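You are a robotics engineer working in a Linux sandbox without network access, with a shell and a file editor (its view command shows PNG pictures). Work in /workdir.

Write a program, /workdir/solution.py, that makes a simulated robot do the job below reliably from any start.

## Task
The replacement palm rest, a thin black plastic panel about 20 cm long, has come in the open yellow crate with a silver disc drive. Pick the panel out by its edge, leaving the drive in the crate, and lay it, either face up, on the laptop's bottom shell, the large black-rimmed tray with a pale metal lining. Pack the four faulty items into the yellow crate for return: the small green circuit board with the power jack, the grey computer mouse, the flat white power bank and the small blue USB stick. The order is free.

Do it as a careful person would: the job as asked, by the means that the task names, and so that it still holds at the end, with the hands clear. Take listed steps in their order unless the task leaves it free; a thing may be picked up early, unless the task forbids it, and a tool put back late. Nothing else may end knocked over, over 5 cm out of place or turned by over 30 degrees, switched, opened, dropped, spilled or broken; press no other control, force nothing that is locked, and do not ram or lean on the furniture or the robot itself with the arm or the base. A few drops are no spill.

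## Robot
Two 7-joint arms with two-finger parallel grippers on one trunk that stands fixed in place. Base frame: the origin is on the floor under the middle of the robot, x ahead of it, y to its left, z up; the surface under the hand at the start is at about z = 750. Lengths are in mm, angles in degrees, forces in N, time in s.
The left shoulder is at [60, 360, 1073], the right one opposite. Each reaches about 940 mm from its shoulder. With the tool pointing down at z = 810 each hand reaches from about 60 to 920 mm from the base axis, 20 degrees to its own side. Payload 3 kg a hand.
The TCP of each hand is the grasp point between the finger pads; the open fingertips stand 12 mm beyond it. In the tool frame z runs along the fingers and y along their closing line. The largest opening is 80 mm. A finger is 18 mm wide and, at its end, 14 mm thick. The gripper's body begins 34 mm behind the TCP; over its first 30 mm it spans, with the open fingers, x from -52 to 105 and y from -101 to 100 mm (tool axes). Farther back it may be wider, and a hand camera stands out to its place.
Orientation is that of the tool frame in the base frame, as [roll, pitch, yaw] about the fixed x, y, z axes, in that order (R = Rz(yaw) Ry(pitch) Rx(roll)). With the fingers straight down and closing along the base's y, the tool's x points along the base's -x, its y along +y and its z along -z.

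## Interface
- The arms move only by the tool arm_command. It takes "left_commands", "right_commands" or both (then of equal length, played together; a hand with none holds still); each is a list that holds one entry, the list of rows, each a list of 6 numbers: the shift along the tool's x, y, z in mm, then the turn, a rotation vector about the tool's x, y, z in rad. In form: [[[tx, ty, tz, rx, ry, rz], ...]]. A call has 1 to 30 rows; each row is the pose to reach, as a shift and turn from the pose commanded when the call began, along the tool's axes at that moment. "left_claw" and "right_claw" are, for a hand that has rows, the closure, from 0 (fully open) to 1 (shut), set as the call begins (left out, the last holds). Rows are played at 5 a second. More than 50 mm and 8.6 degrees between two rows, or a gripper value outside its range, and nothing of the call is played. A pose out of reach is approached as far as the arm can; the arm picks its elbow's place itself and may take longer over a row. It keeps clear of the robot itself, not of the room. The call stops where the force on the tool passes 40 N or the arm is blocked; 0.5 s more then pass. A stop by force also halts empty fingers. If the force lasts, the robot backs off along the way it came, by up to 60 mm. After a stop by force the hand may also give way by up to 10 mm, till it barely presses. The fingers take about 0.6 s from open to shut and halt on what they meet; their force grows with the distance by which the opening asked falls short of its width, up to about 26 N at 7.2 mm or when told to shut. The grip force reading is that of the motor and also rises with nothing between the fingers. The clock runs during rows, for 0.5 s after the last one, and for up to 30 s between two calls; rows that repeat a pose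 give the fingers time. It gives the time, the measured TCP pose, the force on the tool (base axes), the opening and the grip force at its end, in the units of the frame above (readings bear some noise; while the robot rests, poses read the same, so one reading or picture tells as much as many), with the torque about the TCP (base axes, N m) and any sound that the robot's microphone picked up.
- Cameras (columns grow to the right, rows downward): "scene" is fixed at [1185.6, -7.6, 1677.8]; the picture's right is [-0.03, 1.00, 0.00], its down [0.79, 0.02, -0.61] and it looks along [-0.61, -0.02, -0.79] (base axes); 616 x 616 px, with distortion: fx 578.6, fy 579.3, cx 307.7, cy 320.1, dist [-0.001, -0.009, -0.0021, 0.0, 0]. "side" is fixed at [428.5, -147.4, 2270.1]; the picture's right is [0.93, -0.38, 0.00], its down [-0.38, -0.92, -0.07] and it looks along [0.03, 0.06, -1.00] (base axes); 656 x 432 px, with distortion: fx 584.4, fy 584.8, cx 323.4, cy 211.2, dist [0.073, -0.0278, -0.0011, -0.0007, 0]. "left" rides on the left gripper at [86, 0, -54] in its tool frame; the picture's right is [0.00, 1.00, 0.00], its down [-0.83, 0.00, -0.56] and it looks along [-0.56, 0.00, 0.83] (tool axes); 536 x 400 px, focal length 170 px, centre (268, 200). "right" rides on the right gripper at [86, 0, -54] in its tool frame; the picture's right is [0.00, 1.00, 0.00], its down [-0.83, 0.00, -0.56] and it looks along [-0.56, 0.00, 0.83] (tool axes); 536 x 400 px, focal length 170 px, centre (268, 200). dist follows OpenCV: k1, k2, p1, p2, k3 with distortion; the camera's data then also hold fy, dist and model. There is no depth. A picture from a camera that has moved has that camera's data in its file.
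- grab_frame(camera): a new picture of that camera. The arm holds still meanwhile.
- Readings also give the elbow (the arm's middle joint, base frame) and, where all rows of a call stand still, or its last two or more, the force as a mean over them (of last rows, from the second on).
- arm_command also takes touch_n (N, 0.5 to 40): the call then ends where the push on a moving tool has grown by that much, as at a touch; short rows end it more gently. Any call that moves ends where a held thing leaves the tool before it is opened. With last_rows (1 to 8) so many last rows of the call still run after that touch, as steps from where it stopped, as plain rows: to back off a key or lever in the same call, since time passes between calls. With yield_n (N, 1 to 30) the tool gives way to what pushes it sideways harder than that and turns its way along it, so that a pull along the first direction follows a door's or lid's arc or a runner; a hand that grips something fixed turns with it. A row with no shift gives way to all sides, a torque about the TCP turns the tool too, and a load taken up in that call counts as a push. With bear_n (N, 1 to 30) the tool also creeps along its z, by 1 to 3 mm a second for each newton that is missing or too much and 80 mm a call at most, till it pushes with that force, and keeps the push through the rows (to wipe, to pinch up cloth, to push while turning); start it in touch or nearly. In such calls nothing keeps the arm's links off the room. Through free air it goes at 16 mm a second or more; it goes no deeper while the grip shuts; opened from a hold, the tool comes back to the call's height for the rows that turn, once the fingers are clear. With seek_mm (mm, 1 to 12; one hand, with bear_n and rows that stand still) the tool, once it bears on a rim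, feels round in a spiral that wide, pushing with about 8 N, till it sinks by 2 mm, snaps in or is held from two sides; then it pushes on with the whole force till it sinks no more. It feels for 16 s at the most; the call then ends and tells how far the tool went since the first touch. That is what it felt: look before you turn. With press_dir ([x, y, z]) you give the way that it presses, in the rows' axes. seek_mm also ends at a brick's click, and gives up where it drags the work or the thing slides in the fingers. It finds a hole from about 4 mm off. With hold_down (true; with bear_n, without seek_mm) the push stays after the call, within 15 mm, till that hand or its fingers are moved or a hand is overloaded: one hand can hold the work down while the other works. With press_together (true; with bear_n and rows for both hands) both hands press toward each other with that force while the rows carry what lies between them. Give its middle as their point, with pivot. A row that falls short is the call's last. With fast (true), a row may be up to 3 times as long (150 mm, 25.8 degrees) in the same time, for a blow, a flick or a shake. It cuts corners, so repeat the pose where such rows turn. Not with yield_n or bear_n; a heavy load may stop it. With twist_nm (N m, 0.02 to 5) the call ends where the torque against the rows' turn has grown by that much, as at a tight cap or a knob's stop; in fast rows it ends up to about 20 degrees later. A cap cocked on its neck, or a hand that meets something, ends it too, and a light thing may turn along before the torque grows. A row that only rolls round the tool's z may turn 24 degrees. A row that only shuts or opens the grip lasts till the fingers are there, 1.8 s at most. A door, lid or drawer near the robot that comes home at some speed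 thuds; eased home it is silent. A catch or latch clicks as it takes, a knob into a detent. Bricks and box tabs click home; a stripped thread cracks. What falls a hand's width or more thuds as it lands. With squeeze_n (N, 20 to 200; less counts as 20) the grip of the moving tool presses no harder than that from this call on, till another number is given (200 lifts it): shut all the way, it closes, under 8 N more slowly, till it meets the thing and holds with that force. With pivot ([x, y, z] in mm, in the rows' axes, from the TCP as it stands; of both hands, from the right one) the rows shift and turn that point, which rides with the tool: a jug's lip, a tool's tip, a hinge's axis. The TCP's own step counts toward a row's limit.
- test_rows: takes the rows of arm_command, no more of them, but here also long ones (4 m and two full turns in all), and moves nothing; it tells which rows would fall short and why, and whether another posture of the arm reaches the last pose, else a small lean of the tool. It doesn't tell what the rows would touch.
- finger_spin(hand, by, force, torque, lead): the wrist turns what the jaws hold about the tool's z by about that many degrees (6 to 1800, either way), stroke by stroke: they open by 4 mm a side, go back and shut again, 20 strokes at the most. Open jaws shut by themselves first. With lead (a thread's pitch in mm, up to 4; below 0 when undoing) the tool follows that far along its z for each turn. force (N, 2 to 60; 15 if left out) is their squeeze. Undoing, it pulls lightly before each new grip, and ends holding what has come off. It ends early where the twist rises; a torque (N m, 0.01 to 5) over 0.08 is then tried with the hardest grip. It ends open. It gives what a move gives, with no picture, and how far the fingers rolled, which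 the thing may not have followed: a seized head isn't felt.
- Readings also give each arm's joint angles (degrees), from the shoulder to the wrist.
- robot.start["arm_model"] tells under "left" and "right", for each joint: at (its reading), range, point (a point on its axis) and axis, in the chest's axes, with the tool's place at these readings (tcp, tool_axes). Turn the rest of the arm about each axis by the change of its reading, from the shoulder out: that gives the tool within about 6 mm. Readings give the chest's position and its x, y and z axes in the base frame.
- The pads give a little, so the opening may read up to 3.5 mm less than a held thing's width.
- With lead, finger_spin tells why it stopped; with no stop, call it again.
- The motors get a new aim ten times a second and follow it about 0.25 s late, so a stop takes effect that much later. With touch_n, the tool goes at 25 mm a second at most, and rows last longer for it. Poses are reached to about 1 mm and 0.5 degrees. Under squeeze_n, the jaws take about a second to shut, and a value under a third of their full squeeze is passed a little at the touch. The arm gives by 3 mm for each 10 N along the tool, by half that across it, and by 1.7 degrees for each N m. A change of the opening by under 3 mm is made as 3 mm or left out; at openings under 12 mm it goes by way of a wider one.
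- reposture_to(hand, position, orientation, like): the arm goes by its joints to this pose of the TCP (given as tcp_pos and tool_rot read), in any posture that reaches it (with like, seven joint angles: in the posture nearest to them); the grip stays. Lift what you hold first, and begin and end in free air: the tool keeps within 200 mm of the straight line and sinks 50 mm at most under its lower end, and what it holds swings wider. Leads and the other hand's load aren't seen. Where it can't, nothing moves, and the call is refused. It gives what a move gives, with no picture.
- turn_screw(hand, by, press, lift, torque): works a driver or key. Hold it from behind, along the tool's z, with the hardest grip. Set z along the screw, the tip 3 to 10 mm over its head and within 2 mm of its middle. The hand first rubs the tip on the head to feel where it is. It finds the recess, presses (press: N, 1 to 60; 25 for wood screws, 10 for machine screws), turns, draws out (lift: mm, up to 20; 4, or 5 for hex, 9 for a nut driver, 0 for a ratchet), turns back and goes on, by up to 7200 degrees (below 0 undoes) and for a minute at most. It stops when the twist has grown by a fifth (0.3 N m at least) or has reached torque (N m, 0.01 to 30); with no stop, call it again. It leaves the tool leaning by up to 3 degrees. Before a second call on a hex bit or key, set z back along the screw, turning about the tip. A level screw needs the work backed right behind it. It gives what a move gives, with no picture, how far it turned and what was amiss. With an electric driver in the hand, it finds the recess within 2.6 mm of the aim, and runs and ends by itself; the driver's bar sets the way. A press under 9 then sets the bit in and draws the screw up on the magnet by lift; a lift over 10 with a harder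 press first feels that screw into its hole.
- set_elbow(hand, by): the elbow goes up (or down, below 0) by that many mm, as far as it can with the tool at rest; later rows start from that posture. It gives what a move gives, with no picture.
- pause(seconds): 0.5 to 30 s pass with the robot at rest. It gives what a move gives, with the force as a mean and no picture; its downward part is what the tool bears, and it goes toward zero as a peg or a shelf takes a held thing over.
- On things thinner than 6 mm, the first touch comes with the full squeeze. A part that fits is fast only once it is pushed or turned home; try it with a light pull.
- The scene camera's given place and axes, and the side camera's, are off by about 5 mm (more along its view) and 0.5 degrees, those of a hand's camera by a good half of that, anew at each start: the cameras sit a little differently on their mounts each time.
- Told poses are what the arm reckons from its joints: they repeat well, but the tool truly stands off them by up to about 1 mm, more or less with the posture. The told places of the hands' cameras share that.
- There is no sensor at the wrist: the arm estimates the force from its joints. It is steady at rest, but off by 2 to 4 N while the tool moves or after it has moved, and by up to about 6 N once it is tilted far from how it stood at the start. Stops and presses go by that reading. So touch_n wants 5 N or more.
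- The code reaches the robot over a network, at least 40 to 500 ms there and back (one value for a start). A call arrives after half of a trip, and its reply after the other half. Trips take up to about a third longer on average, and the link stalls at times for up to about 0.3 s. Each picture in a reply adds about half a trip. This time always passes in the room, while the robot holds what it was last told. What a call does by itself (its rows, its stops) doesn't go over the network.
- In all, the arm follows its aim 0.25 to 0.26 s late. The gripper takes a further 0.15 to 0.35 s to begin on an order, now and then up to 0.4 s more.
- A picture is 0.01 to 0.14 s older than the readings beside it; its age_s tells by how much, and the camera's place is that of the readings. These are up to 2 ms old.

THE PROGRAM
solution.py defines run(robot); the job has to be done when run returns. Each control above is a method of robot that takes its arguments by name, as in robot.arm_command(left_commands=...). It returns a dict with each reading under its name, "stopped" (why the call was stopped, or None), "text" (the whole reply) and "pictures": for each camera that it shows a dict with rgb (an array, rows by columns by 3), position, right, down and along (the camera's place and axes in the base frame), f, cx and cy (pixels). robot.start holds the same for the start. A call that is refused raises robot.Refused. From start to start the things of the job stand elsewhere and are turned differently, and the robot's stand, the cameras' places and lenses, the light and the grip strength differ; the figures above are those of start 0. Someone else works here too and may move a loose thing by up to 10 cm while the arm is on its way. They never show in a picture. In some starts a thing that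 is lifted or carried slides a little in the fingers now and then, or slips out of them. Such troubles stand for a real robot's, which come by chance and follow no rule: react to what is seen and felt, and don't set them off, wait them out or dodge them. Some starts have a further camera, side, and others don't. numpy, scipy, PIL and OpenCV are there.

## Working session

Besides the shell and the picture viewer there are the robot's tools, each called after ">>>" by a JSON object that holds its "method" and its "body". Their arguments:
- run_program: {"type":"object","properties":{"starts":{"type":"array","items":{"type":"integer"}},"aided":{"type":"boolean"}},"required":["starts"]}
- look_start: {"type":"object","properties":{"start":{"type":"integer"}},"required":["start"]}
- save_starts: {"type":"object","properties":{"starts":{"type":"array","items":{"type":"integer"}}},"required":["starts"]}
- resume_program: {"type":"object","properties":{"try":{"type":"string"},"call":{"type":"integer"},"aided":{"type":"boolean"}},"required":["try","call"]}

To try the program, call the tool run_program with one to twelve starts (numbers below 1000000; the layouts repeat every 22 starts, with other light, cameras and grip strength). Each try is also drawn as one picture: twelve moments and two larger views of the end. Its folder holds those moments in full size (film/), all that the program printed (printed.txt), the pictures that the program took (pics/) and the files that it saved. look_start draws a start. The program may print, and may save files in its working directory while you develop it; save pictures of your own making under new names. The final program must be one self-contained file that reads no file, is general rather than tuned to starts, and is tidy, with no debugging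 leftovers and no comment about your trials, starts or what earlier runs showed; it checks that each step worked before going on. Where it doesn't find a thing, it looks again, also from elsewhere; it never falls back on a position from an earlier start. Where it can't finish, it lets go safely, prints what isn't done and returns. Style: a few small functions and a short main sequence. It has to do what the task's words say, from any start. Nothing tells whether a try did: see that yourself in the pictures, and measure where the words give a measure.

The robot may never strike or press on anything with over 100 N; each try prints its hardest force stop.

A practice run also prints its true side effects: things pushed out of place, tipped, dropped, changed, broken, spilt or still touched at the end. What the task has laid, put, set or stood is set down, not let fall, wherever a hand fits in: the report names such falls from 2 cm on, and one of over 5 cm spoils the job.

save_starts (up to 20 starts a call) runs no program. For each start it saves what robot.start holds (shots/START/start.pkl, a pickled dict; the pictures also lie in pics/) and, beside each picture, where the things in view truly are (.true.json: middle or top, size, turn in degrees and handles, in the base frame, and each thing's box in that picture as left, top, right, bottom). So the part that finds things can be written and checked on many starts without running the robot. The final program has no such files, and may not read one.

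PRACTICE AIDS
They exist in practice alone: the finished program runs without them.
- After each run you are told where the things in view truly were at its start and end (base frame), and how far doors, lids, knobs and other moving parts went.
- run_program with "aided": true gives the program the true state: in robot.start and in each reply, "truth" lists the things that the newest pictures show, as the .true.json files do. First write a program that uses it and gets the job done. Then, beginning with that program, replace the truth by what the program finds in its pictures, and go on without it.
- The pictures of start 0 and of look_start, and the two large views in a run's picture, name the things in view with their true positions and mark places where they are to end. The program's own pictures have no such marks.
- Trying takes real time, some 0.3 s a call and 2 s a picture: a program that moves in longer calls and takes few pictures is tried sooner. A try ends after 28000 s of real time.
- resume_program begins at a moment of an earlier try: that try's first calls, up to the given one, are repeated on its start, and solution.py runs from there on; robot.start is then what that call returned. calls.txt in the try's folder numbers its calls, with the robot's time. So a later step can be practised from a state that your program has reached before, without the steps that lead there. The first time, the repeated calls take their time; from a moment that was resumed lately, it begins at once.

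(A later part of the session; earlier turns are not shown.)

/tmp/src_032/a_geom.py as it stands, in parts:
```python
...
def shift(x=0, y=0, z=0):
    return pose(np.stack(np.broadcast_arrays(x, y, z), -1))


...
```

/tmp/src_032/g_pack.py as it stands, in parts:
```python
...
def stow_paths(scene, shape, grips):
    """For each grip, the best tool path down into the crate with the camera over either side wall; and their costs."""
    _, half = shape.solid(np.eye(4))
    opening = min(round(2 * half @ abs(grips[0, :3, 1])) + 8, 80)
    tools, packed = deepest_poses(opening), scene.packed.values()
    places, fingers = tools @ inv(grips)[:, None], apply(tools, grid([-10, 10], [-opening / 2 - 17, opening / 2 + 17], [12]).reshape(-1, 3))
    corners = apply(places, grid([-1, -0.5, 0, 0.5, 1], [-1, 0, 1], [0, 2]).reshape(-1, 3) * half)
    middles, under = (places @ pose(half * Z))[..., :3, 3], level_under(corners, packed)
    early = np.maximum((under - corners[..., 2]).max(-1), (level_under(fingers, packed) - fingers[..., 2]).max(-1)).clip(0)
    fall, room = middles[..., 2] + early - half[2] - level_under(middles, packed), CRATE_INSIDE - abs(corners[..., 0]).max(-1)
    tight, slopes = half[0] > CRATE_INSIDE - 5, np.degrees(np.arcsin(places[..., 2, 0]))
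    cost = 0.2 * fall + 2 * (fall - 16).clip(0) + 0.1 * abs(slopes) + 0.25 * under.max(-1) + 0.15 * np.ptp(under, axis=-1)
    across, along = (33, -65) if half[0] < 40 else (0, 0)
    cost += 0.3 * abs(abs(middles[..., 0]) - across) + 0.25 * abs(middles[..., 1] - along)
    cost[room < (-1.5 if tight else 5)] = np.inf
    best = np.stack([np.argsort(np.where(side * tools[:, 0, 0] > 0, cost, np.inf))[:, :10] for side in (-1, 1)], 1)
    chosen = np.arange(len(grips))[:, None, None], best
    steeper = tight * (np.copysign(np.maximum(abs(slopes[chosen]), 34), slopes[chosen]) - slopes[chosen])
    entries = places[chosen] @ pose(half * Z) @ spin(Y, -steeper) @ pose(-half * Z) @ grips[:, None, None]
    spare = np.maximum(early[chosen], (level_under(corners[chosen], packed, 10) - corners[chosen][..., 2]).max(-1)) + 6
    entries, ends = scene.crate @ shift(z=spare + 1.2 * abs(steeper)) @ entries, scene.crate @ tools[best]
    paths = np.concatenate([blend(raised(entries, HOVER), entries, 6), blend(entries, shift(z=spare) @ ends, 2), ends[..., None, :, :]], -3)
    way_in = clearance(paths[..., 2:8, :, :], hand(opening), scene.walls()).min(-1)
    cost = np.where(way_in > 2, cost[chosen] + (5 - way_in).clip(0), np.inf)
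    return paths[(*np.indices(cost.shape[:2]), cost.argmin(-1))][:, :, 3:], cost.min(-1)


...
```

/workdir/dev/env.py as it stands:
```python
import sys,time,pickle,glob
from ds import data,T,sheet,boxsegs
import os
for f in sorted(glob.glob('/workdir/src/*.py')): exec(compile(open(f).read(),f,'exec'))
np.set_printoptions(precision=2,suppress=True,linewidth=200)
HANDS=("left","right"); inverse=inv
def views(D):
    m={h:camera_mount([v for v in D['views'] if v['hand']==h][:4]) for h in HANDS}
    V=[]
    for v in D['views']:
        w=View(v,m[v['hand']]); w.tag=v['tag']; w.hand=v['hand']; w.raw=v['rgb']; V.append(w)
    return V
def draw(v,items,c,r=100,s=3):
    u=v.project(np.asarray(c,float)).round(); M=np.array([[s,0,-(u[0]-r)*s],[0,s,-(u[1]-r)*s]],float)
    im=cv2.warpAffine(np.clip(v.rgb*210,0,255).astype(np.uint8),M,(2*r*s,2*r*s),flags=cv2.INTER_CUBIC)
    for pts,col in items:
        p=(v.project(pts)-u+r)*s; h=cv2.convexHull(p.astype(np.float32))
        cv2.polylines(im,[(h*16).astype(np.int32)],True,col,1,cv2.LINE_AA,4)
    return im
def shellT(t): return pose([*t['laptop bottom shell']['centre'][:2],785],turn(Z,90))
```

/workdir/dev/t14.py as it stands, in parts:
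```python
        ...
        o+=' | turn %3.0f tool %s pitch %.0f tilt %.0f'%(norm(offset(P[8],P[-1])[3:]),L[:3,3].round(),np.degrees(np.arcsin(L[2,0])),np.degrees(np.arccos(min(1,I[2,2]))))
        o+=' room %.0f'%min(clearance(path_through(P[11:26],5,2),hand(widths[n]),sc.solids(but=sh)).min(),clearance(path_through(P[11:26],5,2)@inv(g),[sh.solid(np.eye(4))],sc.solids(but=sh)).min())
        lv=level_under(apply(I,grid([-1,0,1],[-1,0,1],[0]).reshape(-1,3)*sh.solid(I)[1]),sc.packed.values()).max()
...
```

```bash
cd /workdir/dev; cat off.py | head -30; sed -i "s|o+=' room %.0f'|o+=' I %s side %.0f'%(I[:3,3].round(),CRATE_INSIDE-abs(apply(I,grid([-1,1],[-1,1],[0]).reshape(-1,3)*sh.solid(I)[1])[:,0]).max()); o+=' room %.0f'|" t14.py; (python t14.py $(seq 44 54) > /tmp/t14_a1.txt &  python t14.py $(seq 55 65) > /tmp/t14_a2.txt; wait); cat /tmp/t14_a1.txt /tmp/t14_a2.txt | grep -v -e power -e mouse | cut -c1-170
```

```text
from env import *
F=pickle.load(open('/workdir/dev/fits.pkl','rb'))
NAMES={STICK:'usb stick',BOARD:'power jack board',BANK:'power bank',MOUSE:'computer mouse',SHELL:'laptop bottom shell'}
def tpose(sh,o): return shift(*o['centre'][:2],o['foot_top_z'][0] if sh is DRIVE else 750)@spin(Z,o['yaw']+(90. if sh in(BANK,MOUSE) else 0.))
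class Fake:
    def __init__(s,start): s.start=start
def setup(s):
    D=data(s); t=T(D); sc=Scene(*F[s])
    for sh,n in NAMES.items(): sc.places[sh]=tpose(sh,t[n])
    if t['disc drive']['tilt']<5:
        if t['disc drive']['centre'][2]>800: sc.drive=tpose(DRIVE,t['disc drive'])
        else: sc.places[DRIVE]=tpose(DRIVE,t['disc drive'])
    r=Fake(D['start']); return t,sc,[Arm(r,h) for h in HANDS]
layout 0
   USB sti r 21/14/12 w18 grip x -14 pitch  -0   t 1.8 0.3 | turn  33 tool [ 40. -53.  44.] pitch 8 tilt 8 I [ 28. -53.  28.] side 8 room 22
   circuit r 20/17/15 w40 grip x  14 pitch  -0   t 2.0 0.3 | turn  37 tool [ 16. -53.  44.] pitch 8 tilt 8 I [ 32. -53.  32.] side 9 room 22
layout 1
   USB sti l 15/14/14 w18 grip x   9 pitch  30   t 0.3 0.3 | turn  54 tool [-16. -65.  44.] pitch 8 tilt 22 I [-28. -65.  20.] side 10 room 22
   circuit r 33/27/25 w60 grip x -11 pitch  -0   t 0.5 0.3 | turn  38 tool [40. -5. 32.] pitch 24 tilt 24 I [36. -5. 14.] side 16 room 22
layout 2
   USB sti l 23/19/13 w18 grip x  -1 pitch  15   t 0.4 0.5 | turn  94 tool [ 28. -59.  44.] pitch 8 tilt 7 I [ 29. -59.  27.] side 7 room 22
   circuit r 25/19/14 w40 grip x  -8 pitch  15   t 0.8 0.3 | turn  18 tool [-36. -53.  48.] pitch 16 tilt 1 I [-32. -53.  32.] side 8 room 22
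layout 3
   USB sti l 20/18/16 w18 grip x   6 pitch  15   t 0.3 0.2 | turn  42 tool [-20. -53.  44.] pitch 8 tilt 7 I [-28. -53.  26.] side 8 room 22
   circuit l 19/17/15 w40 grip x  -8 pitch  15   t 0.8 0.3 | turn   5 tool [-36. -53.  48.] pitch 16 tilt 1 I [-32. -53.  32.] side 8 room 22
layout 4
   USB sti r 18/15/12 w18 grip x  -8 pitch  15   t 0.4 0.3 | turn  18 tool [ 32. -53.  48.] pitch 16 tilt 1 I [ 28. -53.  32.] side 7 room 22
   circuit l 24/18/15 w40 grip x  -8 pitch  15   t 0.8 0.3 | turn  65 tool [ 36. -53.  48.] pitch 16 tilt 1 I [ 32. -53.  32.] side 8 room 22
layout 5
   USB sti l 22/18/17 w18 grip x   3 pitch  30   t 0.4 0.3 | turn  52 tool [-24. -59.  44.] pitch 8 tilt 22 I [-30. -59.  23.] side 9 room 22
   circuit r 21/18/15 w40 grip x  -8 pitch  15   t 0.8 0.3 | turn  84 tool [-36. -53.  48.] pitch 16 tilt 1 I [-32. -53.  32.] side 8 room 22
layout 6
   USB sti r 24/17/13 w18 grip x  -3 pitch  30   t 0.5 0.2 | turn  34 tool [ 24. -53.  48.] pitch 16 tilt 14 I [ 26. -53.  30.] side 11 room 22
   circuit r 33/29/21 w60 grip x  -4 pitch  30   t 0.8 0.3 | turn  24 tool [ 28. -47.  48.] pitch 16 tilt 14 I [ 30. -47.  30.] side 21 room 22
layout 7
   USB sti l 26/18/12 w18 grip x  -3 pitch  30   t 0.3 0.6 | turn  45 tool [-24. -53.  48.] pitch 16 tilt 14 I [-26. -53.  30.] side 11 room 22
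   circuit l 25/16/14 w40 grip x  -1 pitch  15   t 0.7 0.3 | turn  19 tool [-32. -53.  44.] pitch 8 tilt 7 I [-33. -53.  27.] side 8 room 22
layout 8
   USB sti r 20/17/17 w18 grip x  -3 pitch  30   t 0.3 0.2 | turn  14 tool [-24. -53.  48.] pitch 16 tilt 14 I [-26. -53.  30.] side 11 room 22
   circuit r 22/17/14 w40 grip x  -8 pitch  15   t 0.8 0.3 | turn  13 tool [-36. -53.  48.] pitch 16 tilt 1 I [-32. -53.  32.] side 8 room 22
layout 9
   USB sti l 18/14/12 w18 grip x  -1 pitch  15   t 0.4 0.3 | turn  18 tool [ 28. -59.  44.] pitch 8 tilt 7 I [ 29. -59.  27.] side 7 room 22
   circuit r 21/17/14 w40 grip x  -8 pitch  15   t 0.8 0.3 | turn  25 tool [ 36. -53.  48.] pitch 16 tilt 1 I [ 32. -53.  32.] side 8 room 22
layout 10
   USB sti l 23/19/19 w18 grip x   9 pitch  30   t 0.3 0.2 | turn  65 tool [ 16. -65.  44.] pitch 8 tilt 22 I [ 28. -65.  20.] side 10 room 22
   circuit r 18/13/13 w40 grip x  -7 pitch  -0   t 0.6 0.2 | turn  14 tool [ 40. -59.  44.] pitch 8 tilt 8 I [ 35. -59.  29.] side 6 room 22
layout 11
   USB sti l 23/20/17 w18 grip x  -3 pitch  30   t 1.8 0.3 | turn  23 tool [-24. -53.  48.] pitch 16 tilt 14 I [-26. -53.  30.] side 11 room 22
   circuit r 32/22/15 w40 grip x  -3 pitch  30   t 2.1 1.9 | turn  73 tool [ 28. -53.  48.] pitch 16 tilt 14 I [ 30. -53.  30.] side 12 room 22
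layout 12
   USB sti l 17/14/12 w18 grip x  -1 pitch  15   t 0.4 0.3 | turn  48 tool [ 28. -59.  44.] pitch 8 tilt 7 I [ 29. -59.  27.] side 7 room 22
   circuit l 20/18/15 w40 grip x  -8 pitch  15   t 0.7 0.2 | turn  78 tool [ 36. -53.  48.] pitch 16 tilt 1 I [ 32. -53.  32.] side 8 room 22
layout 13
   USB sti l 20/18/17 w18 grip x -10 pitch  30   t 0.4 0.2 | turn  55 tool [ 32. -53.  48.] pitch 16 tilt 14 I [ 27. -53.  31.] side 10 room 22
   circuit r 30/24/14 w60 grip x -10 pitch -12   t 0.7 1.7 | turn  68 tool [-40. -47.  48.] pitch 16 tilt 28 I [-36. -47.  27.] side 17 room 23
layout 14
   USB sti r 20/15/12 w18 grip x  -8 pitch  15   t 0.4 0.3 | turn  32 tool [-32. -53.  48.] pitch 16 tilt 1 I [-28. -53.  32.] side 7 room 22
   circuit l 20/19/15 w40 grip x  -1 pitch  15   t 0.8 0.2 | turn  43 tool [ 32. -53.  44.] pitch 8 tilt 7 I [ 33. -53.  27.] side 8 room 22
layout 15
   USB sti l 24/22/13 w18 grip x   9 pitch  30   t 0.3 0.3 | turn  22 tool [ 16. -65.  44.] pitch 8 tilt 22 I [ 28. -65.  20.] side 10 room 22
   circuit l 24/18/14 w40 grip x  -4 pitch  30   t 0.7 0.3 | turn  52 tool [ 32. -59.  44.] pitch 8 tilt 22 I [ 31. -59.  26.] side 12 room 22
layout 16
   USB sti l 15/13/13 w18 grip x   9 pitch  30   t 0.3 0.2 | turn  27 tool [-16. -65.  44.] pitch 8 tilt 22 I [-28. -65.  20.] side 10 room 22
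   circuit r 20/16/15 w40 grip x   6 pitch  15   t 0.6 0.3 | turn  85 tool [-24. -59.  44.] pitch 8 tilt 7 I [-32. -59.  26.] side 9 room 22
layout 17
   USB sti r 34/30/26 w18 grip x  -9 pitch  30   t 0.4 0.3 | turn  46 tool [-32. -53.  48.] pitch 16 tilt 14 I [-28. -57.  31.] side 9 room 22
   circuit l 26/24/22 w40 grip x   4 pitch  45   t 0.8 0.3 | turn  40 tool [-16. -59.  54.] pitch 24 tilt 21 I [-31. -59.  30.] side 12 room 22
layout 18
   USB sti r 19/14/12 w18 grip x  -1 pitch  15   t 0.4 0.3 | turn  37 tool [-28. -59.  44.] pitch 8 tilt 7 I [-29. -59.  27.] side 7 room 22
   circuit r 19/17/14 w40 grip x  -8 pitch  15   t 0.7 0.2 | turn   4 tool [-36. -53.  48.] pitch 16 tilt 1 I [-32. -53.  32.] side 8 room 22
layout 19
   USB sti l 26/23/13 w18 grip x   2 pitch  30   t 0.3 0.2 | turn  31 tool [-28. -65.  44.] pitch -0 tilt 30 I [-30. -63.  23.] side 9 room 22
   circuit l 19/17/13 w40 grip x  -3 pitch  30   t 0.6 0.3 | turn  40 tool [-32. -53.  44.] pitch 8 tilt 22 I [-31. -53.  26.] side 12 room 22
layout 20
   USB sti l 29/26/25 w18 grip x  -3 pitch  30   t 0.4 0.3 | turn  22 tool [-24. -53.  48.] pitch 16 tilt 14 I [-26. -53.  30.] side 11 room 22
   circuit r 26/19/14 w40 grip x -14 pitch  -0   t 0.7 0.6 | turn  50 tool [-44. -53.  48.] pitch 16 tilt 16 I [-35. -53.  30.] side 7 room 22
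layout 21
   USB sti l 25/15/12 w18 grip x   6 pitch  15   t 0.4 0.3 | turn  44 tool [-20. -53.  44.] pitch 8 tilt 7 I [-28. -53.  26.] side 8 room 22
   circuit l 26/20/14 w40 grip x  -4 pitch  30   t 0.8 0.5 | turn  35 tool [-28. -53.  54.] pitch 24 tilt 6 I [-32. -53.  36.] side 9 room 22
```

```bash
cd /workdir; python - <<'E'
p='src/g_pack.py'; s=open(p).read()
old="""    entries, ends = scene.crate @ shift(z=spare + 1.2 * abs(steeper)) @ entries, scene.crate @ tools[best]
"""
new="""    inward = np.minimum((20 - room[chosen]).clip(0), abs(middles[chosen][..., 0]))
    entries = scene.crate @ shift(-inward * np.sign(middles[chosen][..., 0]), 0, spare + inward + 1.2 * abs(steeper)) @ entries
    ends = scene.crate @ tools[best]
"""
assert old in s; open(p,'w').write(s.replace(old,new))
E
cd dev; (python t14.py $(seq 44 54) > /tmp/t14_b1.txt &  python t14.py $(seq 55 65) > /tmp/t14_b2.txt; wait); cat /tmp/t14_a1.txt /tmp/t14_a2.txt | sed 's/ t [0-9.]* [0-9.]* //' > /tmp/a; cat /tmp/t14_b1.txt /tmp/t14_b2.txt | sed 's/ t [0-9.]* [0-9.]* //' > /tmp/b; diff /tmp/a /tmp/b | cut -c1-160
```

```text
2,5c2,5
<    USB sti r 21/14/12 w18 grip x -14 pitch  -0  | turn  33 tool [ 40. -53.  44.] pitch 8 tilt 8 I [ 28. -53.  28.] side 8 room 22
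<    circuit r 20/17/15 w40 grip x  14 pitch  -0  | turn  37 tool [ 16. -53.  44.] pitch 8 tilt 8 I [ 32. -53.  32.] side 9 room 22
<    power b l 26/20/13 w68 grip x -14 pitch -12  | turn  35 tool [-16.   1.  52.] pitch -0 tilt 12 I [-2.  1. 33.] side -0 room 22
<    mouse r   27/14/11 w60 grip x  -9 pitch  15  | turn  17 tool [ 8.  1. 58.] pitch 16 tilt 1 I [ 3.  1. 41.] side 12 room 22
---
>    USB sti l 21/17/12 w18 grip x  -8 pitch  15  | turn 148 tool [-32. -53.  48.] pitch 16 tilt 1 I [-28. -53.  32.] side 7 room 22
>    circuit r 21/18/15 w40 grip x  -1 pitch  15  | turn  37 tool [ 32. -53.  44.] pitch 8 tilt 7 I [ 33. -53.  27.] side 8 room 24
>    power b l 25/21/13 w68 grip x -29 pitch  30  | turn 148 tool [-24.   1.  44.] pitch 16 tilt 14 I [ 3.  1. 33.] side -1 room 22
>    mouse r   27/14/11 w60 grip x -17 pitch  15  | turn  17 tool [12.  1. 58.] pitch 16 tilt 1 I [-0.  1. 41.] side 15 room 22
7,10c7,10
<    USB sti l 15/14/14 w18 grip x   9 pitch  30  | turn  54 tool [-16. -65.  44.] pitch 8 tilt 22 I [-28. -65.  20.] side 10 room 22
<    circuit r 33/27/25 w60 grip x -11 pitch  -0  | turn  38 tool [40. -5. 32.] pitch 24 tilt 24 I [36. -5. 14.] side 16 room 22
<    power b r 61/34/27 w68 grip x -14 pitch -12  | turn  47 tool [16.  1. 44.] pitch 8 tilt 20 I [ 5.  1. 23.] side -0 room 22
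<    mouse r   58/43/11 w60 grip x   6 pitch  15  | turn 111 tool [-4.  1. 66.] pitch 8 tilt 7 I [ 5.  1. 48.] side 11 room 22
---
>    USB sti l 24/17/17 w18 grip x   3 pitch  30  | turn  57 tool [-28. -65.  44.] pitch -0 tilt 30 I [-31. -65.  22.] side 10 room 22
>    circuit r 33/27/26 w60 grip x -11 pitch  -0  | turn  38 tool [40. -5. 32.] pitch 24 tilt 24 I [36. -5. 14.] side 16 room 22
>    power b r 62/34/27 w68 grip x -14 pitch -12  | turn  47 tool [16.  1. 44.] pitch 8 tilt 20 I [ 5.  1. 23.] side -0 room 22
>    mouse r   65/54/11 w60 grip x  -3 pitch  30  | turn 102 tool [-4.  1. 66.] pitch 8 tilt 22 I [-5.  1. 48.] side 10 room 20
12c12
<    USB sti l 23/19/13 w18 grip x  -1 pitch  15  | turn  94 tool [ 28. -59.  44.] pitch 8 tilt 7 I [ 29. -59.  27.] side 7 room 22
---
>    USB sti l 25/13/13 w18 grip x   0 pitch  -0  | turn  94 tool [ 28. -53.  44.] pitch -0 tilt 0 I [ 28. -53.  30.] side 7 room 22
17c17
<    USB sti l 20/18/16 w18 grip x   6 pitch  15  | turn  42 tool [-20. -53.  44.] pitch 8 tilt 7 I [-28. -53.  26.] side 8 room 22
---
>    USB sti l 20/19/16 w18 grip x  -1 pitch  15  | turn  42 tool [-28. -59.  44.] pitch 8 tilt 7 I [-29. -59.  27.] side 7 room 22
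19,20c19,20
<    power b l 40/36/26 w68 grip x -10 pitch  30  | turn  83 tool [ -8. -35.  66.] pitch 8 tilt 22 I [ -0. -35.  50.] side 6 room 22
<    mouse r   27/21/18 w60 grip x  -9 pitch  15  | turn  32 tool [-8. -5. 58.] pitch 16 tilt 1 I [-3. -5. 41.] side 12 room 22
---
>    power b l 39/36/26 w68 grip x -10 pitch  30  | turn  83 tool [ -8. -35.  66.] pitch 8 tilt 22 I [ -0. -35.  50.] side 6 room 22
>    mouse r   27/21/18 w60 grip x -17 pitch  15  | turn  32 tool [-12.  -5.  58.] pitch 16 tilt 1 I [ 0. -5. 41.] side 15 room 22
24,25c24,25
<    power b l 50/36/13 w68 grip x -10 pitch  30  | turn  64 tool [  8. -35.  66.] pitch 8 tilt 22 I [  0. -35.  50.] side 6 room 24
<    mouse l   39/30/19 w60 grip x   0 pitch  -0  | turn  78 tool [-4. -5. 52.] pitch -0 tilt 0 I [-4. -5. 38.] side 7 room 22
---
>    power b l 50/36/13 w68 grip x -10 pitch  30  | turn  64 tool [  8. -35.  66.] pitch 8 tilt 22 I [  0. -35.  50.] side 6 room 26
>    mouse r   40/25/19 w60 grip x -16 pitch  15  | turn  58 tool [12. -5. 58.] pitch 16 tilt 1 I [-0. -8. 41.] side 11 room 22
27c27
<    USB sti l 22/18/17 w18 grip x   3 pitch  30  | turn  52 tool [-24. -59.  44.] pitch 8 tilt 22 I [-30. -59.  23.] side 9 room 22
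---
>    USB sti l 22/18/18 w18 grip x   3 pitch  30  | turn  52 tool [-24. -59.  44.] pitch 8 tilt 22 I [-30. -59.  23.] side 9 room 22
29,30c29,30
<    power b l 45/35/26 w68 grip x -10 pitch  30  | turn  26 tool [ -8. -35.  66.] pitch 8 tilt 22 I [ -0. -35.  50.] side 6 room 22
<    mouse r   34/24/18 w60 grip x  -9 pitch  15  | turn  17 tool [-8. -5. 58.] pitch 16 tilt 1 I [-3. -5. 41.] side 12 room 22
---
>    power b l 44/35/26 w68 grip x -10 pitch  30  | turn  26 tool [ -8. -35.  66.] pitch 8 tilt 22 I [ -0. -35.  50.] side 6 room 22
>    mouse r   34/24/18 w60 grip x -17 pitch  15  | turn  17 tool [-12.  -5.  58.] pitch 16 tilt 1 I [ 0. -5. 41.] side 15 room 22
32c32
<    USB sti r 24/17/13 w18 grip x  -3 pitch  30  | turn  34 tool [ 24. -53.  48.] pitch 16 tilt 14 I [ 26. -53.  30.] side 11 room 22
---
>    USB sti r 27/18/13 w18 grip x  -3 pitch  30  | turn  38 tool [ 28. -53.  44.] pitch 8 tilt 22 I [ 27. -53.  26.] side 11 room 22
37c37
<    USB sti l 26/18/12 w18 grip x  -3 pitch  30  | turn  45 tool [-24. -53.  48.] pitch 16 tilt 14 I [-26. -53.  30.] side 11 room 22
---
>    USB sti l 26/18/12 w18 grip x  -3 pitch  30  | turn  48 tool [-28. -53.  44.] pitch 8 tilt 22 I [-27. -53.  26.] side 11 room 22
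40c40
<    mouse r   34/22/19 w60 grip x  -9 pitch  15  | turn  57 tool [-8. -5. 58.] pitch 16 tilt 1 I [-3. -5. 41.] side 12 room 22
---
>    mouse r   35/22/19 w60 grip x  -9 pitch  15  | turn  57 tool [-8. -5. 58.] pitch 16 tilt 1 I [-3. -5. 41.] side 12 room 22
42,43c42,43
<    USB sti r 20/17/17 w18 grip x  -3 pitch  30  | turn  14 tool [-24. -53.  48.] pitch 16 tilt 14 I [-26. -53.  30.] side 11 room 22
<    circuit r 22/17/14 w40 grip x  -8 pitch  15  | turn  13 tool [-36. -53.  48.] pitch 16 tilt 1 I [-32. -53.  32.] side 8 room 22
---
>    USB sti r 22/19/17 w18 grip x  -8 pitch  15  | turn  12 tool [-32. -53.  48.] pitch 16 tilt 1 I [-29. -55.  32.] side 6 room 22
>    circuit r 22/17/12 w40 grip x  -8 pitch  15  | turn  13 tool [-36. -53.  48.] pitch 16 tilt 1 I [-32. -53.  32.] side 8 room 22
47c47
<    USB sti l 18/14/12 w18 grip x  -1 pitch  15  | turn  18 tool [ 28. -59.  44.] pitch 8 tilt 7 I [ 29. -59.  27.] side 7 room 22
---
>    USB sti l 18/14/12 w18 grip x  -1 pitch  15  | turn  18 tool [ 28. -59.  44.] pitch 8 tilt 7 I [ 29. -59.  27.] side 7 room 24
49c49
<    power b l 31/15/12 w68 grip x -14 pitch -12  | turn  12 tool [-16.   1.  52.] pitch -0 tilt 12 I [-2.  1. 33.] side -0 room 27
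---
>    power b l 31/15/12 w68 grip x -14 pitch -12  | turn  12 tool [-16.   1.  52.] pitch -0 tilt 12 I [-2.  1. 33.] side -0 room 26
52c52
<    USB sti l 23/19/19 w18 grip x   9 pitch  30  | turn  65 tool [ 16. -65.  44.] pitch 8 tilt 22 I [ 28. -65.  20.] side 10 room 22
---
>    USB sti l 34/30/26 w18 grip x  -6 pitch  45  | turn  71 tool [ 32. -65.  44.] pitch 8 tilt 37 I [ 28. -65.  25.] side 14 room 22
54,55c54,55
<    power b r 41/28/17 w68 grip x -28 pitch -12  | turn  21 tool [28.  1. 44.] pitch 8 tilt 20 I [ 3.  1. 18.] side 2 room 27
<    mouse r   22/13/10 w60 grip x -17 pitch  15  | turn  42 tool [16.  1. 44.] pitch 8 tilt 7 I [ 1.  1. 29.] side 15 room 22
---
>    power b r 41/28/17 w68 grip x -28 pitch -12  | turn  21 tool [28.  1. 44.] pitch 8 tilt 20 I [ 3.  1. 18.] side 2 room 26
>    mouse r   24/15/10 w60 grip x -17 pitch  15  | turn  42 tool [16.  1. 44.] pitch 8 tilt 7 I [ 1.  1. 29.] side 15 room 22
57,60c57,60
<    USB sti l 23/20/17 w18 grip x  -3 pitch  30  | turn  23 tool [-24. -53.  48.] pitch 16 tilt 14 I [-26. -53.  30.] side 11 room 22
<    circuit r 32/22/15 w40 grip x  -3 pitch  30  | turn  73 tool [ 28. -53.  48.] pitch 16 tilt 14 I [ 30. -53.  30.] side 12 room 22
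<    power b r 38/29/28 w68 grip x -30 pitch  -0  | turn  90 tool [20. -5. 50.] pitch 24 tilt 24 I [-2. -5. 25.] side 5 room 22
<    mouse l   46/23/14 w60 grip x   6 pitch  15  | turn 110 tool [ 4. -5. 66.] pitch 8 tilt 7 I [-5. -5. 48.] side 11 room 22
---
>    USB sti l 25/21/18 w18 grip x -10 pitch  30  | turn  23 tool [-32. -53.  48.] pitch 16 tilt 14 I [-27. -53.  31.] side 10 room 22
>    circuit r 31/22/15 w40 grip x   3 pitch  30  | turn  73 tool [ 24. -53.  48.] pitch 16 tilt 14 I [ 32. -53.  28.] side 9 room 22
>    power b l 40/21/14 w68 grip x -14 pitch -12  | turn  88 tool [-16.   1.  52.] pitch -0 tilt 12 I [-2.  1. 33.] side -0 room 22
>    mouse l   44/17/12 w60 grip x -15 pitch -12  | turn  71 tool [-20.   1.  52.] pitch -0 tilt 12 I [-5.  1. 32.] side 11 room 22
65c65
<    mouse r   24/17/11 w60 grip x  -9 pitch  15  | turn 159 tool [-8.  1. 58.] pitch 16 tilt 1 I [-3.  1. 41.] side 12 room 22
---
>    mouse r   25/17/11 w60 grip x -17 pitch  15  | turn 159 tool [-12.   1.  58.] pitch 16 tilt 1 I [ 0.  1. 41.] side 15 room 22
67c67
<    USB sti l 20/18/17 w18 grip x -10 pitch  30  | turn  55 tool [ 32. -53.  48.] pitch 16 tilt 14 I [ 27. -53.  31.] side 10 room 22
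---
>    USB sti l 20/18/18 w18 grip x -10 pitch  30  | turn  55 tool [ 32. -53.  48.] pitch 16 tilt 14 I [ 27. -53.  31.] side 10 room 22
70c70
<    mouse r   24/16/11 w60 grip x  -9 pitch  15  | turn 123 tool [-8.  1. 58.] pitch 16 tilt 1 I [-3.  1. 41.] side 12 room 22
---
>    mouse r   24/17/11 w60 grip x  -9 pitch  15  | turn 123 tool [-8.  1. 58.] pitch 16 tilt 1 I [-3.  1. 41.] side 12 room 22
74c74
<    power b l 43/35/13 w68 grip x -10 pitch  30  | turn  24 tool [  8. -35.  66.] pitch 8 tilt 22 I [  0. -35.  50.] side 6 room 22
---
>    power b l 42/35/13 w68 grip x -10 pitch  30  | turn  24 tool [  8. -35.  66.] pitch 8 tilt 22 I [  0. -35.  50.] side 6 room 22
77,80c77,80
<    USB sti l 24/22/13 w18 grip x   9 pitch  30  | turn  22 tool [ 16. -65.  44.] pitch 8 tilt 22 I [ 28. -65.  20.] side 10 room 22
<    circuit l 24/18/14 w40 grip x  -4 pitch  30  | turn  52 tool [ 32. -59.  44.] pitch 8 tilt 22 I [ 31. -59.  26.] side 12 room 22
<    power b l 44/34/17 w68 grip x  -4 pitch  30  | turn  59 tool [  4. -41.  52.] pitch -0 tilt 30 I [  0. -41.  34.] side 9 room 23
<    mouse r   76/52/27 w60 grip x  -4 pitch  30  | turn 135 tool [ -4. -41.  66.] pitch 8 tilt 22 I [ -5. -41.  48.] side 10 room 22
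---
>    USB sti l 24/19/16 w18 grip x   3 pitch  30  | turn  30 tool [ 28. -65.  44.] pitch -0 tilt 30 I [ 31. -65.  22.] side 10 room 32
>    circuit l 24/18/14 w40 grip x  -4 pitch  30  | turn  52 tool [ 32. -59.  44.] pitch 8 tilt 22 I [ 31. -59.  26.] side 12 room 32
>    power b l 44/34/17 w68 grip x  -4 pitch  30  | turn  59 tool [  4. -41.  52.] pitch -0 tilt 30 I [  0. -41.  34.] side 9 room 26
>    mouse r   76/53/27 w60 grip x  -4 pitch  30  | turn 135 tool [ -4. -41.  66.] pitch 8 tilt 22 I [ -5. -41.  48.] side 10 room 22
82c82
<    USB sti l 15/13/13 w18 grip x   9 pitch  30  | turn  27 tool [-16. -65.  44.] pitch 8 tilt 22 I [-28. -65.  20.] side 10 room 22
---
>    USB sti l 22/16/16 w18 grip x   3 pitch  30  | turn  34 tool [-28. -65.  44.] pitch -0 tilt 30 I [-31. -65.  22.] side 10 room 22
85c85
<    mouse r   15/13/10 w60 grip x -17 pitch  15  | turn  29 tool [-16.   1.  44.] pitch 8 tilt 7 I [-1.  1. 29.] side 15 room 22
---
>    mouse r   16/14/10 w60 grip x -17 pitch  15  | turn  29 tool [-16.   1.  44.] pitch 8 tilt 7 I [-1.  1. 29.] side 15 room 22
88,90c88,90
<    circuit l 26/24/22 w40 grip x   4 pitch  45  | turn  40 tool [-16. -59.  54.] pitch 24 tilt 21 I [-31. -59.  30.] side 12 room 22
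<    power b l 32/20/14 w68 grip x -29 pitch  30  | turn  85 tool [24.  1. 44.] pitch 16 tilt 14 I [-3.  1. 33.] side -1 room 22
<    mouse r   29/16/11 w60 grip x  -1 pitch  15  | turn  47 tool [ 4.  1. 66.] pitch 8 tilt 7 I [ 3.  1. 49.] side 13 room 22
---
>    circuit l 28/24/22 w40 grip x  -4 pitch  30  | turn  24 tool [-28. -53.  48.] pitch 16 tilt 14 I [-30. -53.  30.] side 8 room 22
>    power b l 41/29/26 w68 grip x -29 pitch  30  | turn  85 tool [24.  1. 44.] pitch 16 tilt 14 I [-3.  1. 33.] side -1 room 22
>    mouse r   30/15/11 w60 grip x  -9 pitch  15  | turn  46 tool [-8.  1. 58.] pitch 16 tilt 1 I [-3.  1. 41.] side 12 room 22
97,98c97,98
<    USB sti l 26/23/13 w18 grip x   2 pitch  30  | turn  31 tool [-28. -65.  44.] pitch -0 tilt 30 I [-30. -63.  23.] side 9 room 22
<    circuit l 19/17/13 w40 grip x  -3 pitch  30  | turn  40 tool [-32. -53.  44.] pitch 8 tilt 22 I [-31. -53.  26.] side 12 room 22
---
>    USB sti l 26/23/16 w18 grip x   2 pitch  30  | turn  31 tool [-28. -65.  44.] pitch -0 tilt 30 I [-30. -63.  23.] side 9 room 22
>    circuit l 20/17/13 w40 grip x  -3 pitch  30  | turn  40 tool [-32. -53.  44.] pitch 8 tilt 22 I [-31. -53.  26.] side 12 room 22
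102,103c102,103
<    USB sti l 29/26/25 w18 grip x  -3 pitch  30  | turn  22 tool [-24. -53.  48.] pitch 16 tilt 14 I [-26. -53.  30.] side 11 room 22
<    circuit r 26/19/14 w40 grip x -14 pitch  -0  | turn  50 tool [-44. -53.  48.] pitch 16 tilt 16 I [-35. -53.  30.] side 7 room 22
---
>    USB sti l 29/26/25 w18 grip x  -3 pitch  30  | turn  28 tool [-28. -53.  44.] pitch 8 tilt 22 I [-27. -53.  26.] side 11 room 22
>    circuit r 26/19/13 w40 grip x -14 pitch  -0  | turn  50 tool [-44. -53.  48.] pitch 16 tilt 16 I [-35. -53.  30.] side 7 room 22
105c105
<    mouse r   25/16/12 w60 grip x  -9 pitch  15  | turn  85 tool [-8.  1. 58.] pitch 16 tilt 1 I [-3.  1. 41.] side 12 room 22
---
>    mouse r   25/16/12 w60 grip x -17 pitch  15  | turn  85 tool [-12.   1.  58.] pitch 16 tilt 1 I [ 0.  1. 41.] side 15 room 22
107c107
<    USB sti l 25/15/12 w18 grip x   6 pitch  15  | turn  44 tool [-20. -53.  44.] pitch 8 tilt 7 I [-28. -53.  26.] side 8 room 22
---
>    USB sti l 25/15/12 w18 grip x  -1 pitch  15  | turn  44 tool [-28. -59.  44.] pitch 8 tilt 7 I [-29. -59.  27.] side 7 room 22
109c109
<    power b l 47/35/28 w68 grip x -10 pitch  30  | turn  26 tool [ -8. -35.  66.] pitch 8 tilt 22 I [ -0. -35.  50.] side 6 room 22
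---
>    power b l 47/35/27 w68 grip x -10 pitch  30  | turn  26 tool [ -8. -35.  66.] pitch 8 tilt 22 I [ -0. -35.  50.] side 6 room 22
```

```bash
cd /workdir; sed -i 's/0, spare + inward + 1.2 \* abs(steeper))/0, spare + 2 * inward + 1.2 * abs(steeper))/' src/g_pack.py; cd dev; (python t14.py $(seq 44 54) > /tmp/t14_b1.txt &  python t14.py $(seq 55 65) > /tmp/t14_b2.txt; wait); cat /tmp/t14_b1.txt /tmp/t14_b2.txt | sed 's/ t [0-9.]* [0-9.]* //' > /tmp/b; paste <(cut -c1-32 /tmp/a) <(cut -c12-32 /tmp/b) | awk '/layout/{printf "\n%s %s:", $1,$2; next}{match($0,/[0-9]+\/[0-9]+\/[0-9]+/); a=substr($0,RSTART,RLENGTH); r=substr($0,RSTART+RLENGTH); match(r,/[0-9]+\/[0-9]+\/[0-9]+/); printf "  %s>%s", a, substr(r,RSTART,RLENGTH)}'; echo; grep NONE /tmp/b
```

```text
layout 0:  21/14/12>21/14/12  20/17/15>20/17/15  26/20/13>23/18/13  27/14/11>27/14/11
layout 1:  15/14/14>24/17/17  33/27/25>33/27/25  61/34/27>61/34/27  58/43/11>64/54/11
layout 2:  23/19/13>23/19/13  25/19/14>25/19/14  43/37/13>42/37/13  33/26/24>33/26/24
layout 3:  20/18/16>20/18/16  19/17/15>19/17/15  40/36/26>39/36/26  27/21/18>27/21/18
layout 4:  18/15/12>18/15/12  24/18/15>24/18/15  50/36/13>50/36/13  39/30/19>40/25/19
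layout 5:  22/18/17>22/18/17  21/18/15>21/18/15  45/35/26>44/35/26  34/24/18>34/24/18
layout 6:  24/17/13>24/17/13  33/29/21>33/29/21  49/25/25>49/25/25  31/19/15>31/19/15
layout 7:  26/18/12>26/18/12  25/16/14>25/16/14  56/40/26>56/40/26  34/22/19>34/22/19
layout 8:  20/17/17>20/17/17  22/17/14>22/17/14  25/21/13>25/21/13  47/41/36>47/41/36
layout 9:  18/14/12>18/14/12  21/17/14>21/17/14  31/15/12>31/15/12  27/16/12>27/16/12
layout 10:  23/19/19>34/30/26  18/13/13>18/13/13  41/28/17>41/28/17  22/13/10>24/15/10
layout 11:  23/20/17>23/20/17  32/22/15>31/22/15  38/29/28>40/21/14  46/23/14>44/17/12
layout 12:  17/14/12>17/14/12  20/18/15>20/18/15  35/15/13>35/15/13  24/17/11>24/17/11
layout 13:  20/18/17>20/18/17  30/24/14>30/24/14  47/25/20>47/25/20  24/16/11>24/16/11
layout 14:  20/15/12>20/15/12  20/19/15>20/19/15  43/35/13>42/35/13  33/21/19>33/21/19
layout 15:  24/22/13>24/19/16  24/18/14>24/18/14  44/34/17>44/34/17  76/52/27>76/52/27
layout 16:  15/13/13>22/16/16  20/16/15>20/16/15  25/20/17>24/19/17  15/13/10>16/14/10
layout 17:  34/30/26>34/30/26  26/24/22>27/25/22  32/20/14>32/20/14  29/16/11>29/16/11
layout 18:  19/14/12>19/14/12  19/17/14>19/17/14  41/36/26>41/36/26  30/25/23>30/25/23
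layout 19:  26/23/13>26/23/16  19/17/13>20/17/13  37/30/17>37/30/17  24/22/19>24/22/19
layout 20:  29/26/25>29/26/25  26/19/14>26/19/14  28/17/13>28/17/13  25/16/12>25/16/12
layout 21:  25/15/12>20/18/12  26/20/14>25/20/14  47/35/28>47/35/13  35/18/18>35/18/18
```

```bash
cd /workdir; sed -i 's/inward = np.minimum((20 - room\[chosen\])/inward = np.minimum((17 - room[chosen])/' src/g_pack.py; cd dev; python t14.py 45 54 59 60 63 | cut -c1-150
```

```text
layout 1
   USB sti l 18/16/16 w18 grip x   9 pitch  30   t 2.0 0.3 | turn  54 tool [-16. -65.  44.] pitch 8 tilt 22 I [-28. -65.  20.] side 10 room 22
   circuit r 33/27/25 w60 grip x -11 pitch  -0   t 2.3 0.3 | turn  38 tool [40. -5. 32.] pitch 24 tilt 24 I [36. -5. 14.] side 16 room 22
   power b r 61/34/27 w68 grip x -14 pitch -12   t 1.3 0.4 | turn  47 tool [16.  1. 44.] pitch 8 tilt 20 I [ 5.  1. 23.] side -0 room 22
   mouse r   64/54/11 w60 grip x  -3 pitch  30   t 0.4 0.9 | turn 102 tool [-4.  1. 66.] pitch 8 tilt 22 I [-5.  1. 48.] side 10 room 20
layout 10
   USB sti l 26/22/22 w18 grip x   9 pitch  30   t 0.4 0.2 | turn  65 tool [ 16. -65.  44.] pitch 8 tilt 22 I [ 28. -65.  20.] side 10 room 22
   circuit r 18/13/13 w40 grip x  -7 pitch  -0   t 0.7 0.3 | turn  14 tool [ 40. -59.  44.] pitch 8 tilt 8 I [ 35. -59.  29.] side 6 room 22
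   power b r 41/28/17 w68 grip x -28 pitch -12   t 0.7 0.2 | turn  21 tool [28.  1. 44.] pitch 8 tilt 20 I [ 3.  1. 18.] side 2 room 26
   mouse r   24/15/10 w60 grip x -17 pitch  15   t 0.4 0.4 | turn  42 tool [16.  1. 44.] pitch 8 tilt 7 I [ 1.  1. 29.] side 15 room 22
layout 15
   USB sti l 24/19/16 w18 grip x   3 pitch  30   t 0.3 0.3 | turn  30 tool [ 28. -65.  44.] pitch -0 tilt 30 I [ 31. -65.  22.] side 10 room 30
   circuit l 24/18/14 w40 grip x  -4 pitch  30   t 0.7 0.3 | turn  52 tool [ 32. -59.  44.] pitch 8 tilt 22 I [ 31. -59.  26.] side 12 room 29
   power b l 44/34/17 w68 grip x  -4 pitch  30   t 0.6 0.4 | turn  59 tool [  4. -41.  52.] pitch -0 tilt 30 I [  0. -41.  34.] side 9 room 26
   mouse r   76/52/27 w60 grip x  -4 pitch  30   t 0.5 0.2 | turn 135 tool [ -4. -41.  66.] pitch 8 tilt 22 I [ -5. -41.  48.] side 10 room 22
layout 16
   USB sti l 18/16/16 w18 grip x   9 pitch  30   t 0.3 0.2 | turn  27 tool [-16. -65.  44.] pitch 8 tilt 22 I [-28. -65.  20.] side 10 room 22
   circuit r 20/16/15 w40 grip x   6 pitch  15   t 0.7 0.3 | turn  85 tool [-24. -59.  44.] pitch 8 tilt 7 I [-32. -59.  26.] side 9 room 22
   power b r 24/19/17 w68 grip x -30 pitch  -0   t 0.7 0.3 | turn  67 tool [-28.   1.  38.] pitch 16 tilt 16 I [-3.  1. 16.] side 0 room 22
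   mouse r   16/14/10 w60 grip x -17 pitch  15   t 0.4 0.2 | turn  29 tool [-16.   1.  44.] pitch 8 tilt 7 I [-1.  1. 29.] side 15 room 22
layout 19
   USB sti l 26/23/16 w18 grip x   2 pitch  30   t 0.3 0.3 | turn  31 tool [-28. -65.  44.] pitch -0 tilt 30 I [-30. -63.  23.] side 9 room 22
   circuit l 20/17/13 w40 grip x  -3 pitch  30   t 0.8 0.3 | turn  40 tool [-32. -53.  44.] pitch 8 tilt 22 I [-31. -53.  26.] side 12 room 22
   power b l 37/30/17 w68 grip x -16 pitch  15   t 0.6 0.2 | turn 173 tool [ 12. -35.  52.] pitch -0 tilt 15 I [ -4. -35.  39.] side -1 room 22
   mouse r   24/22/19 w60 grip x  -9 pitch  15   t 0.4 0.2 | turn  13 tool [-8. -5. 58.] pitch 16 tilt 1 I [-3. -5. 41.] side 12 room 22
```

```bash
cd /workdir; cp -r src /tmp/src_033; ./mk src/*.py dev/hook.py; python -c "import ast;ast.parse(open('solution.py').read())"
```

```text
(no output)
```

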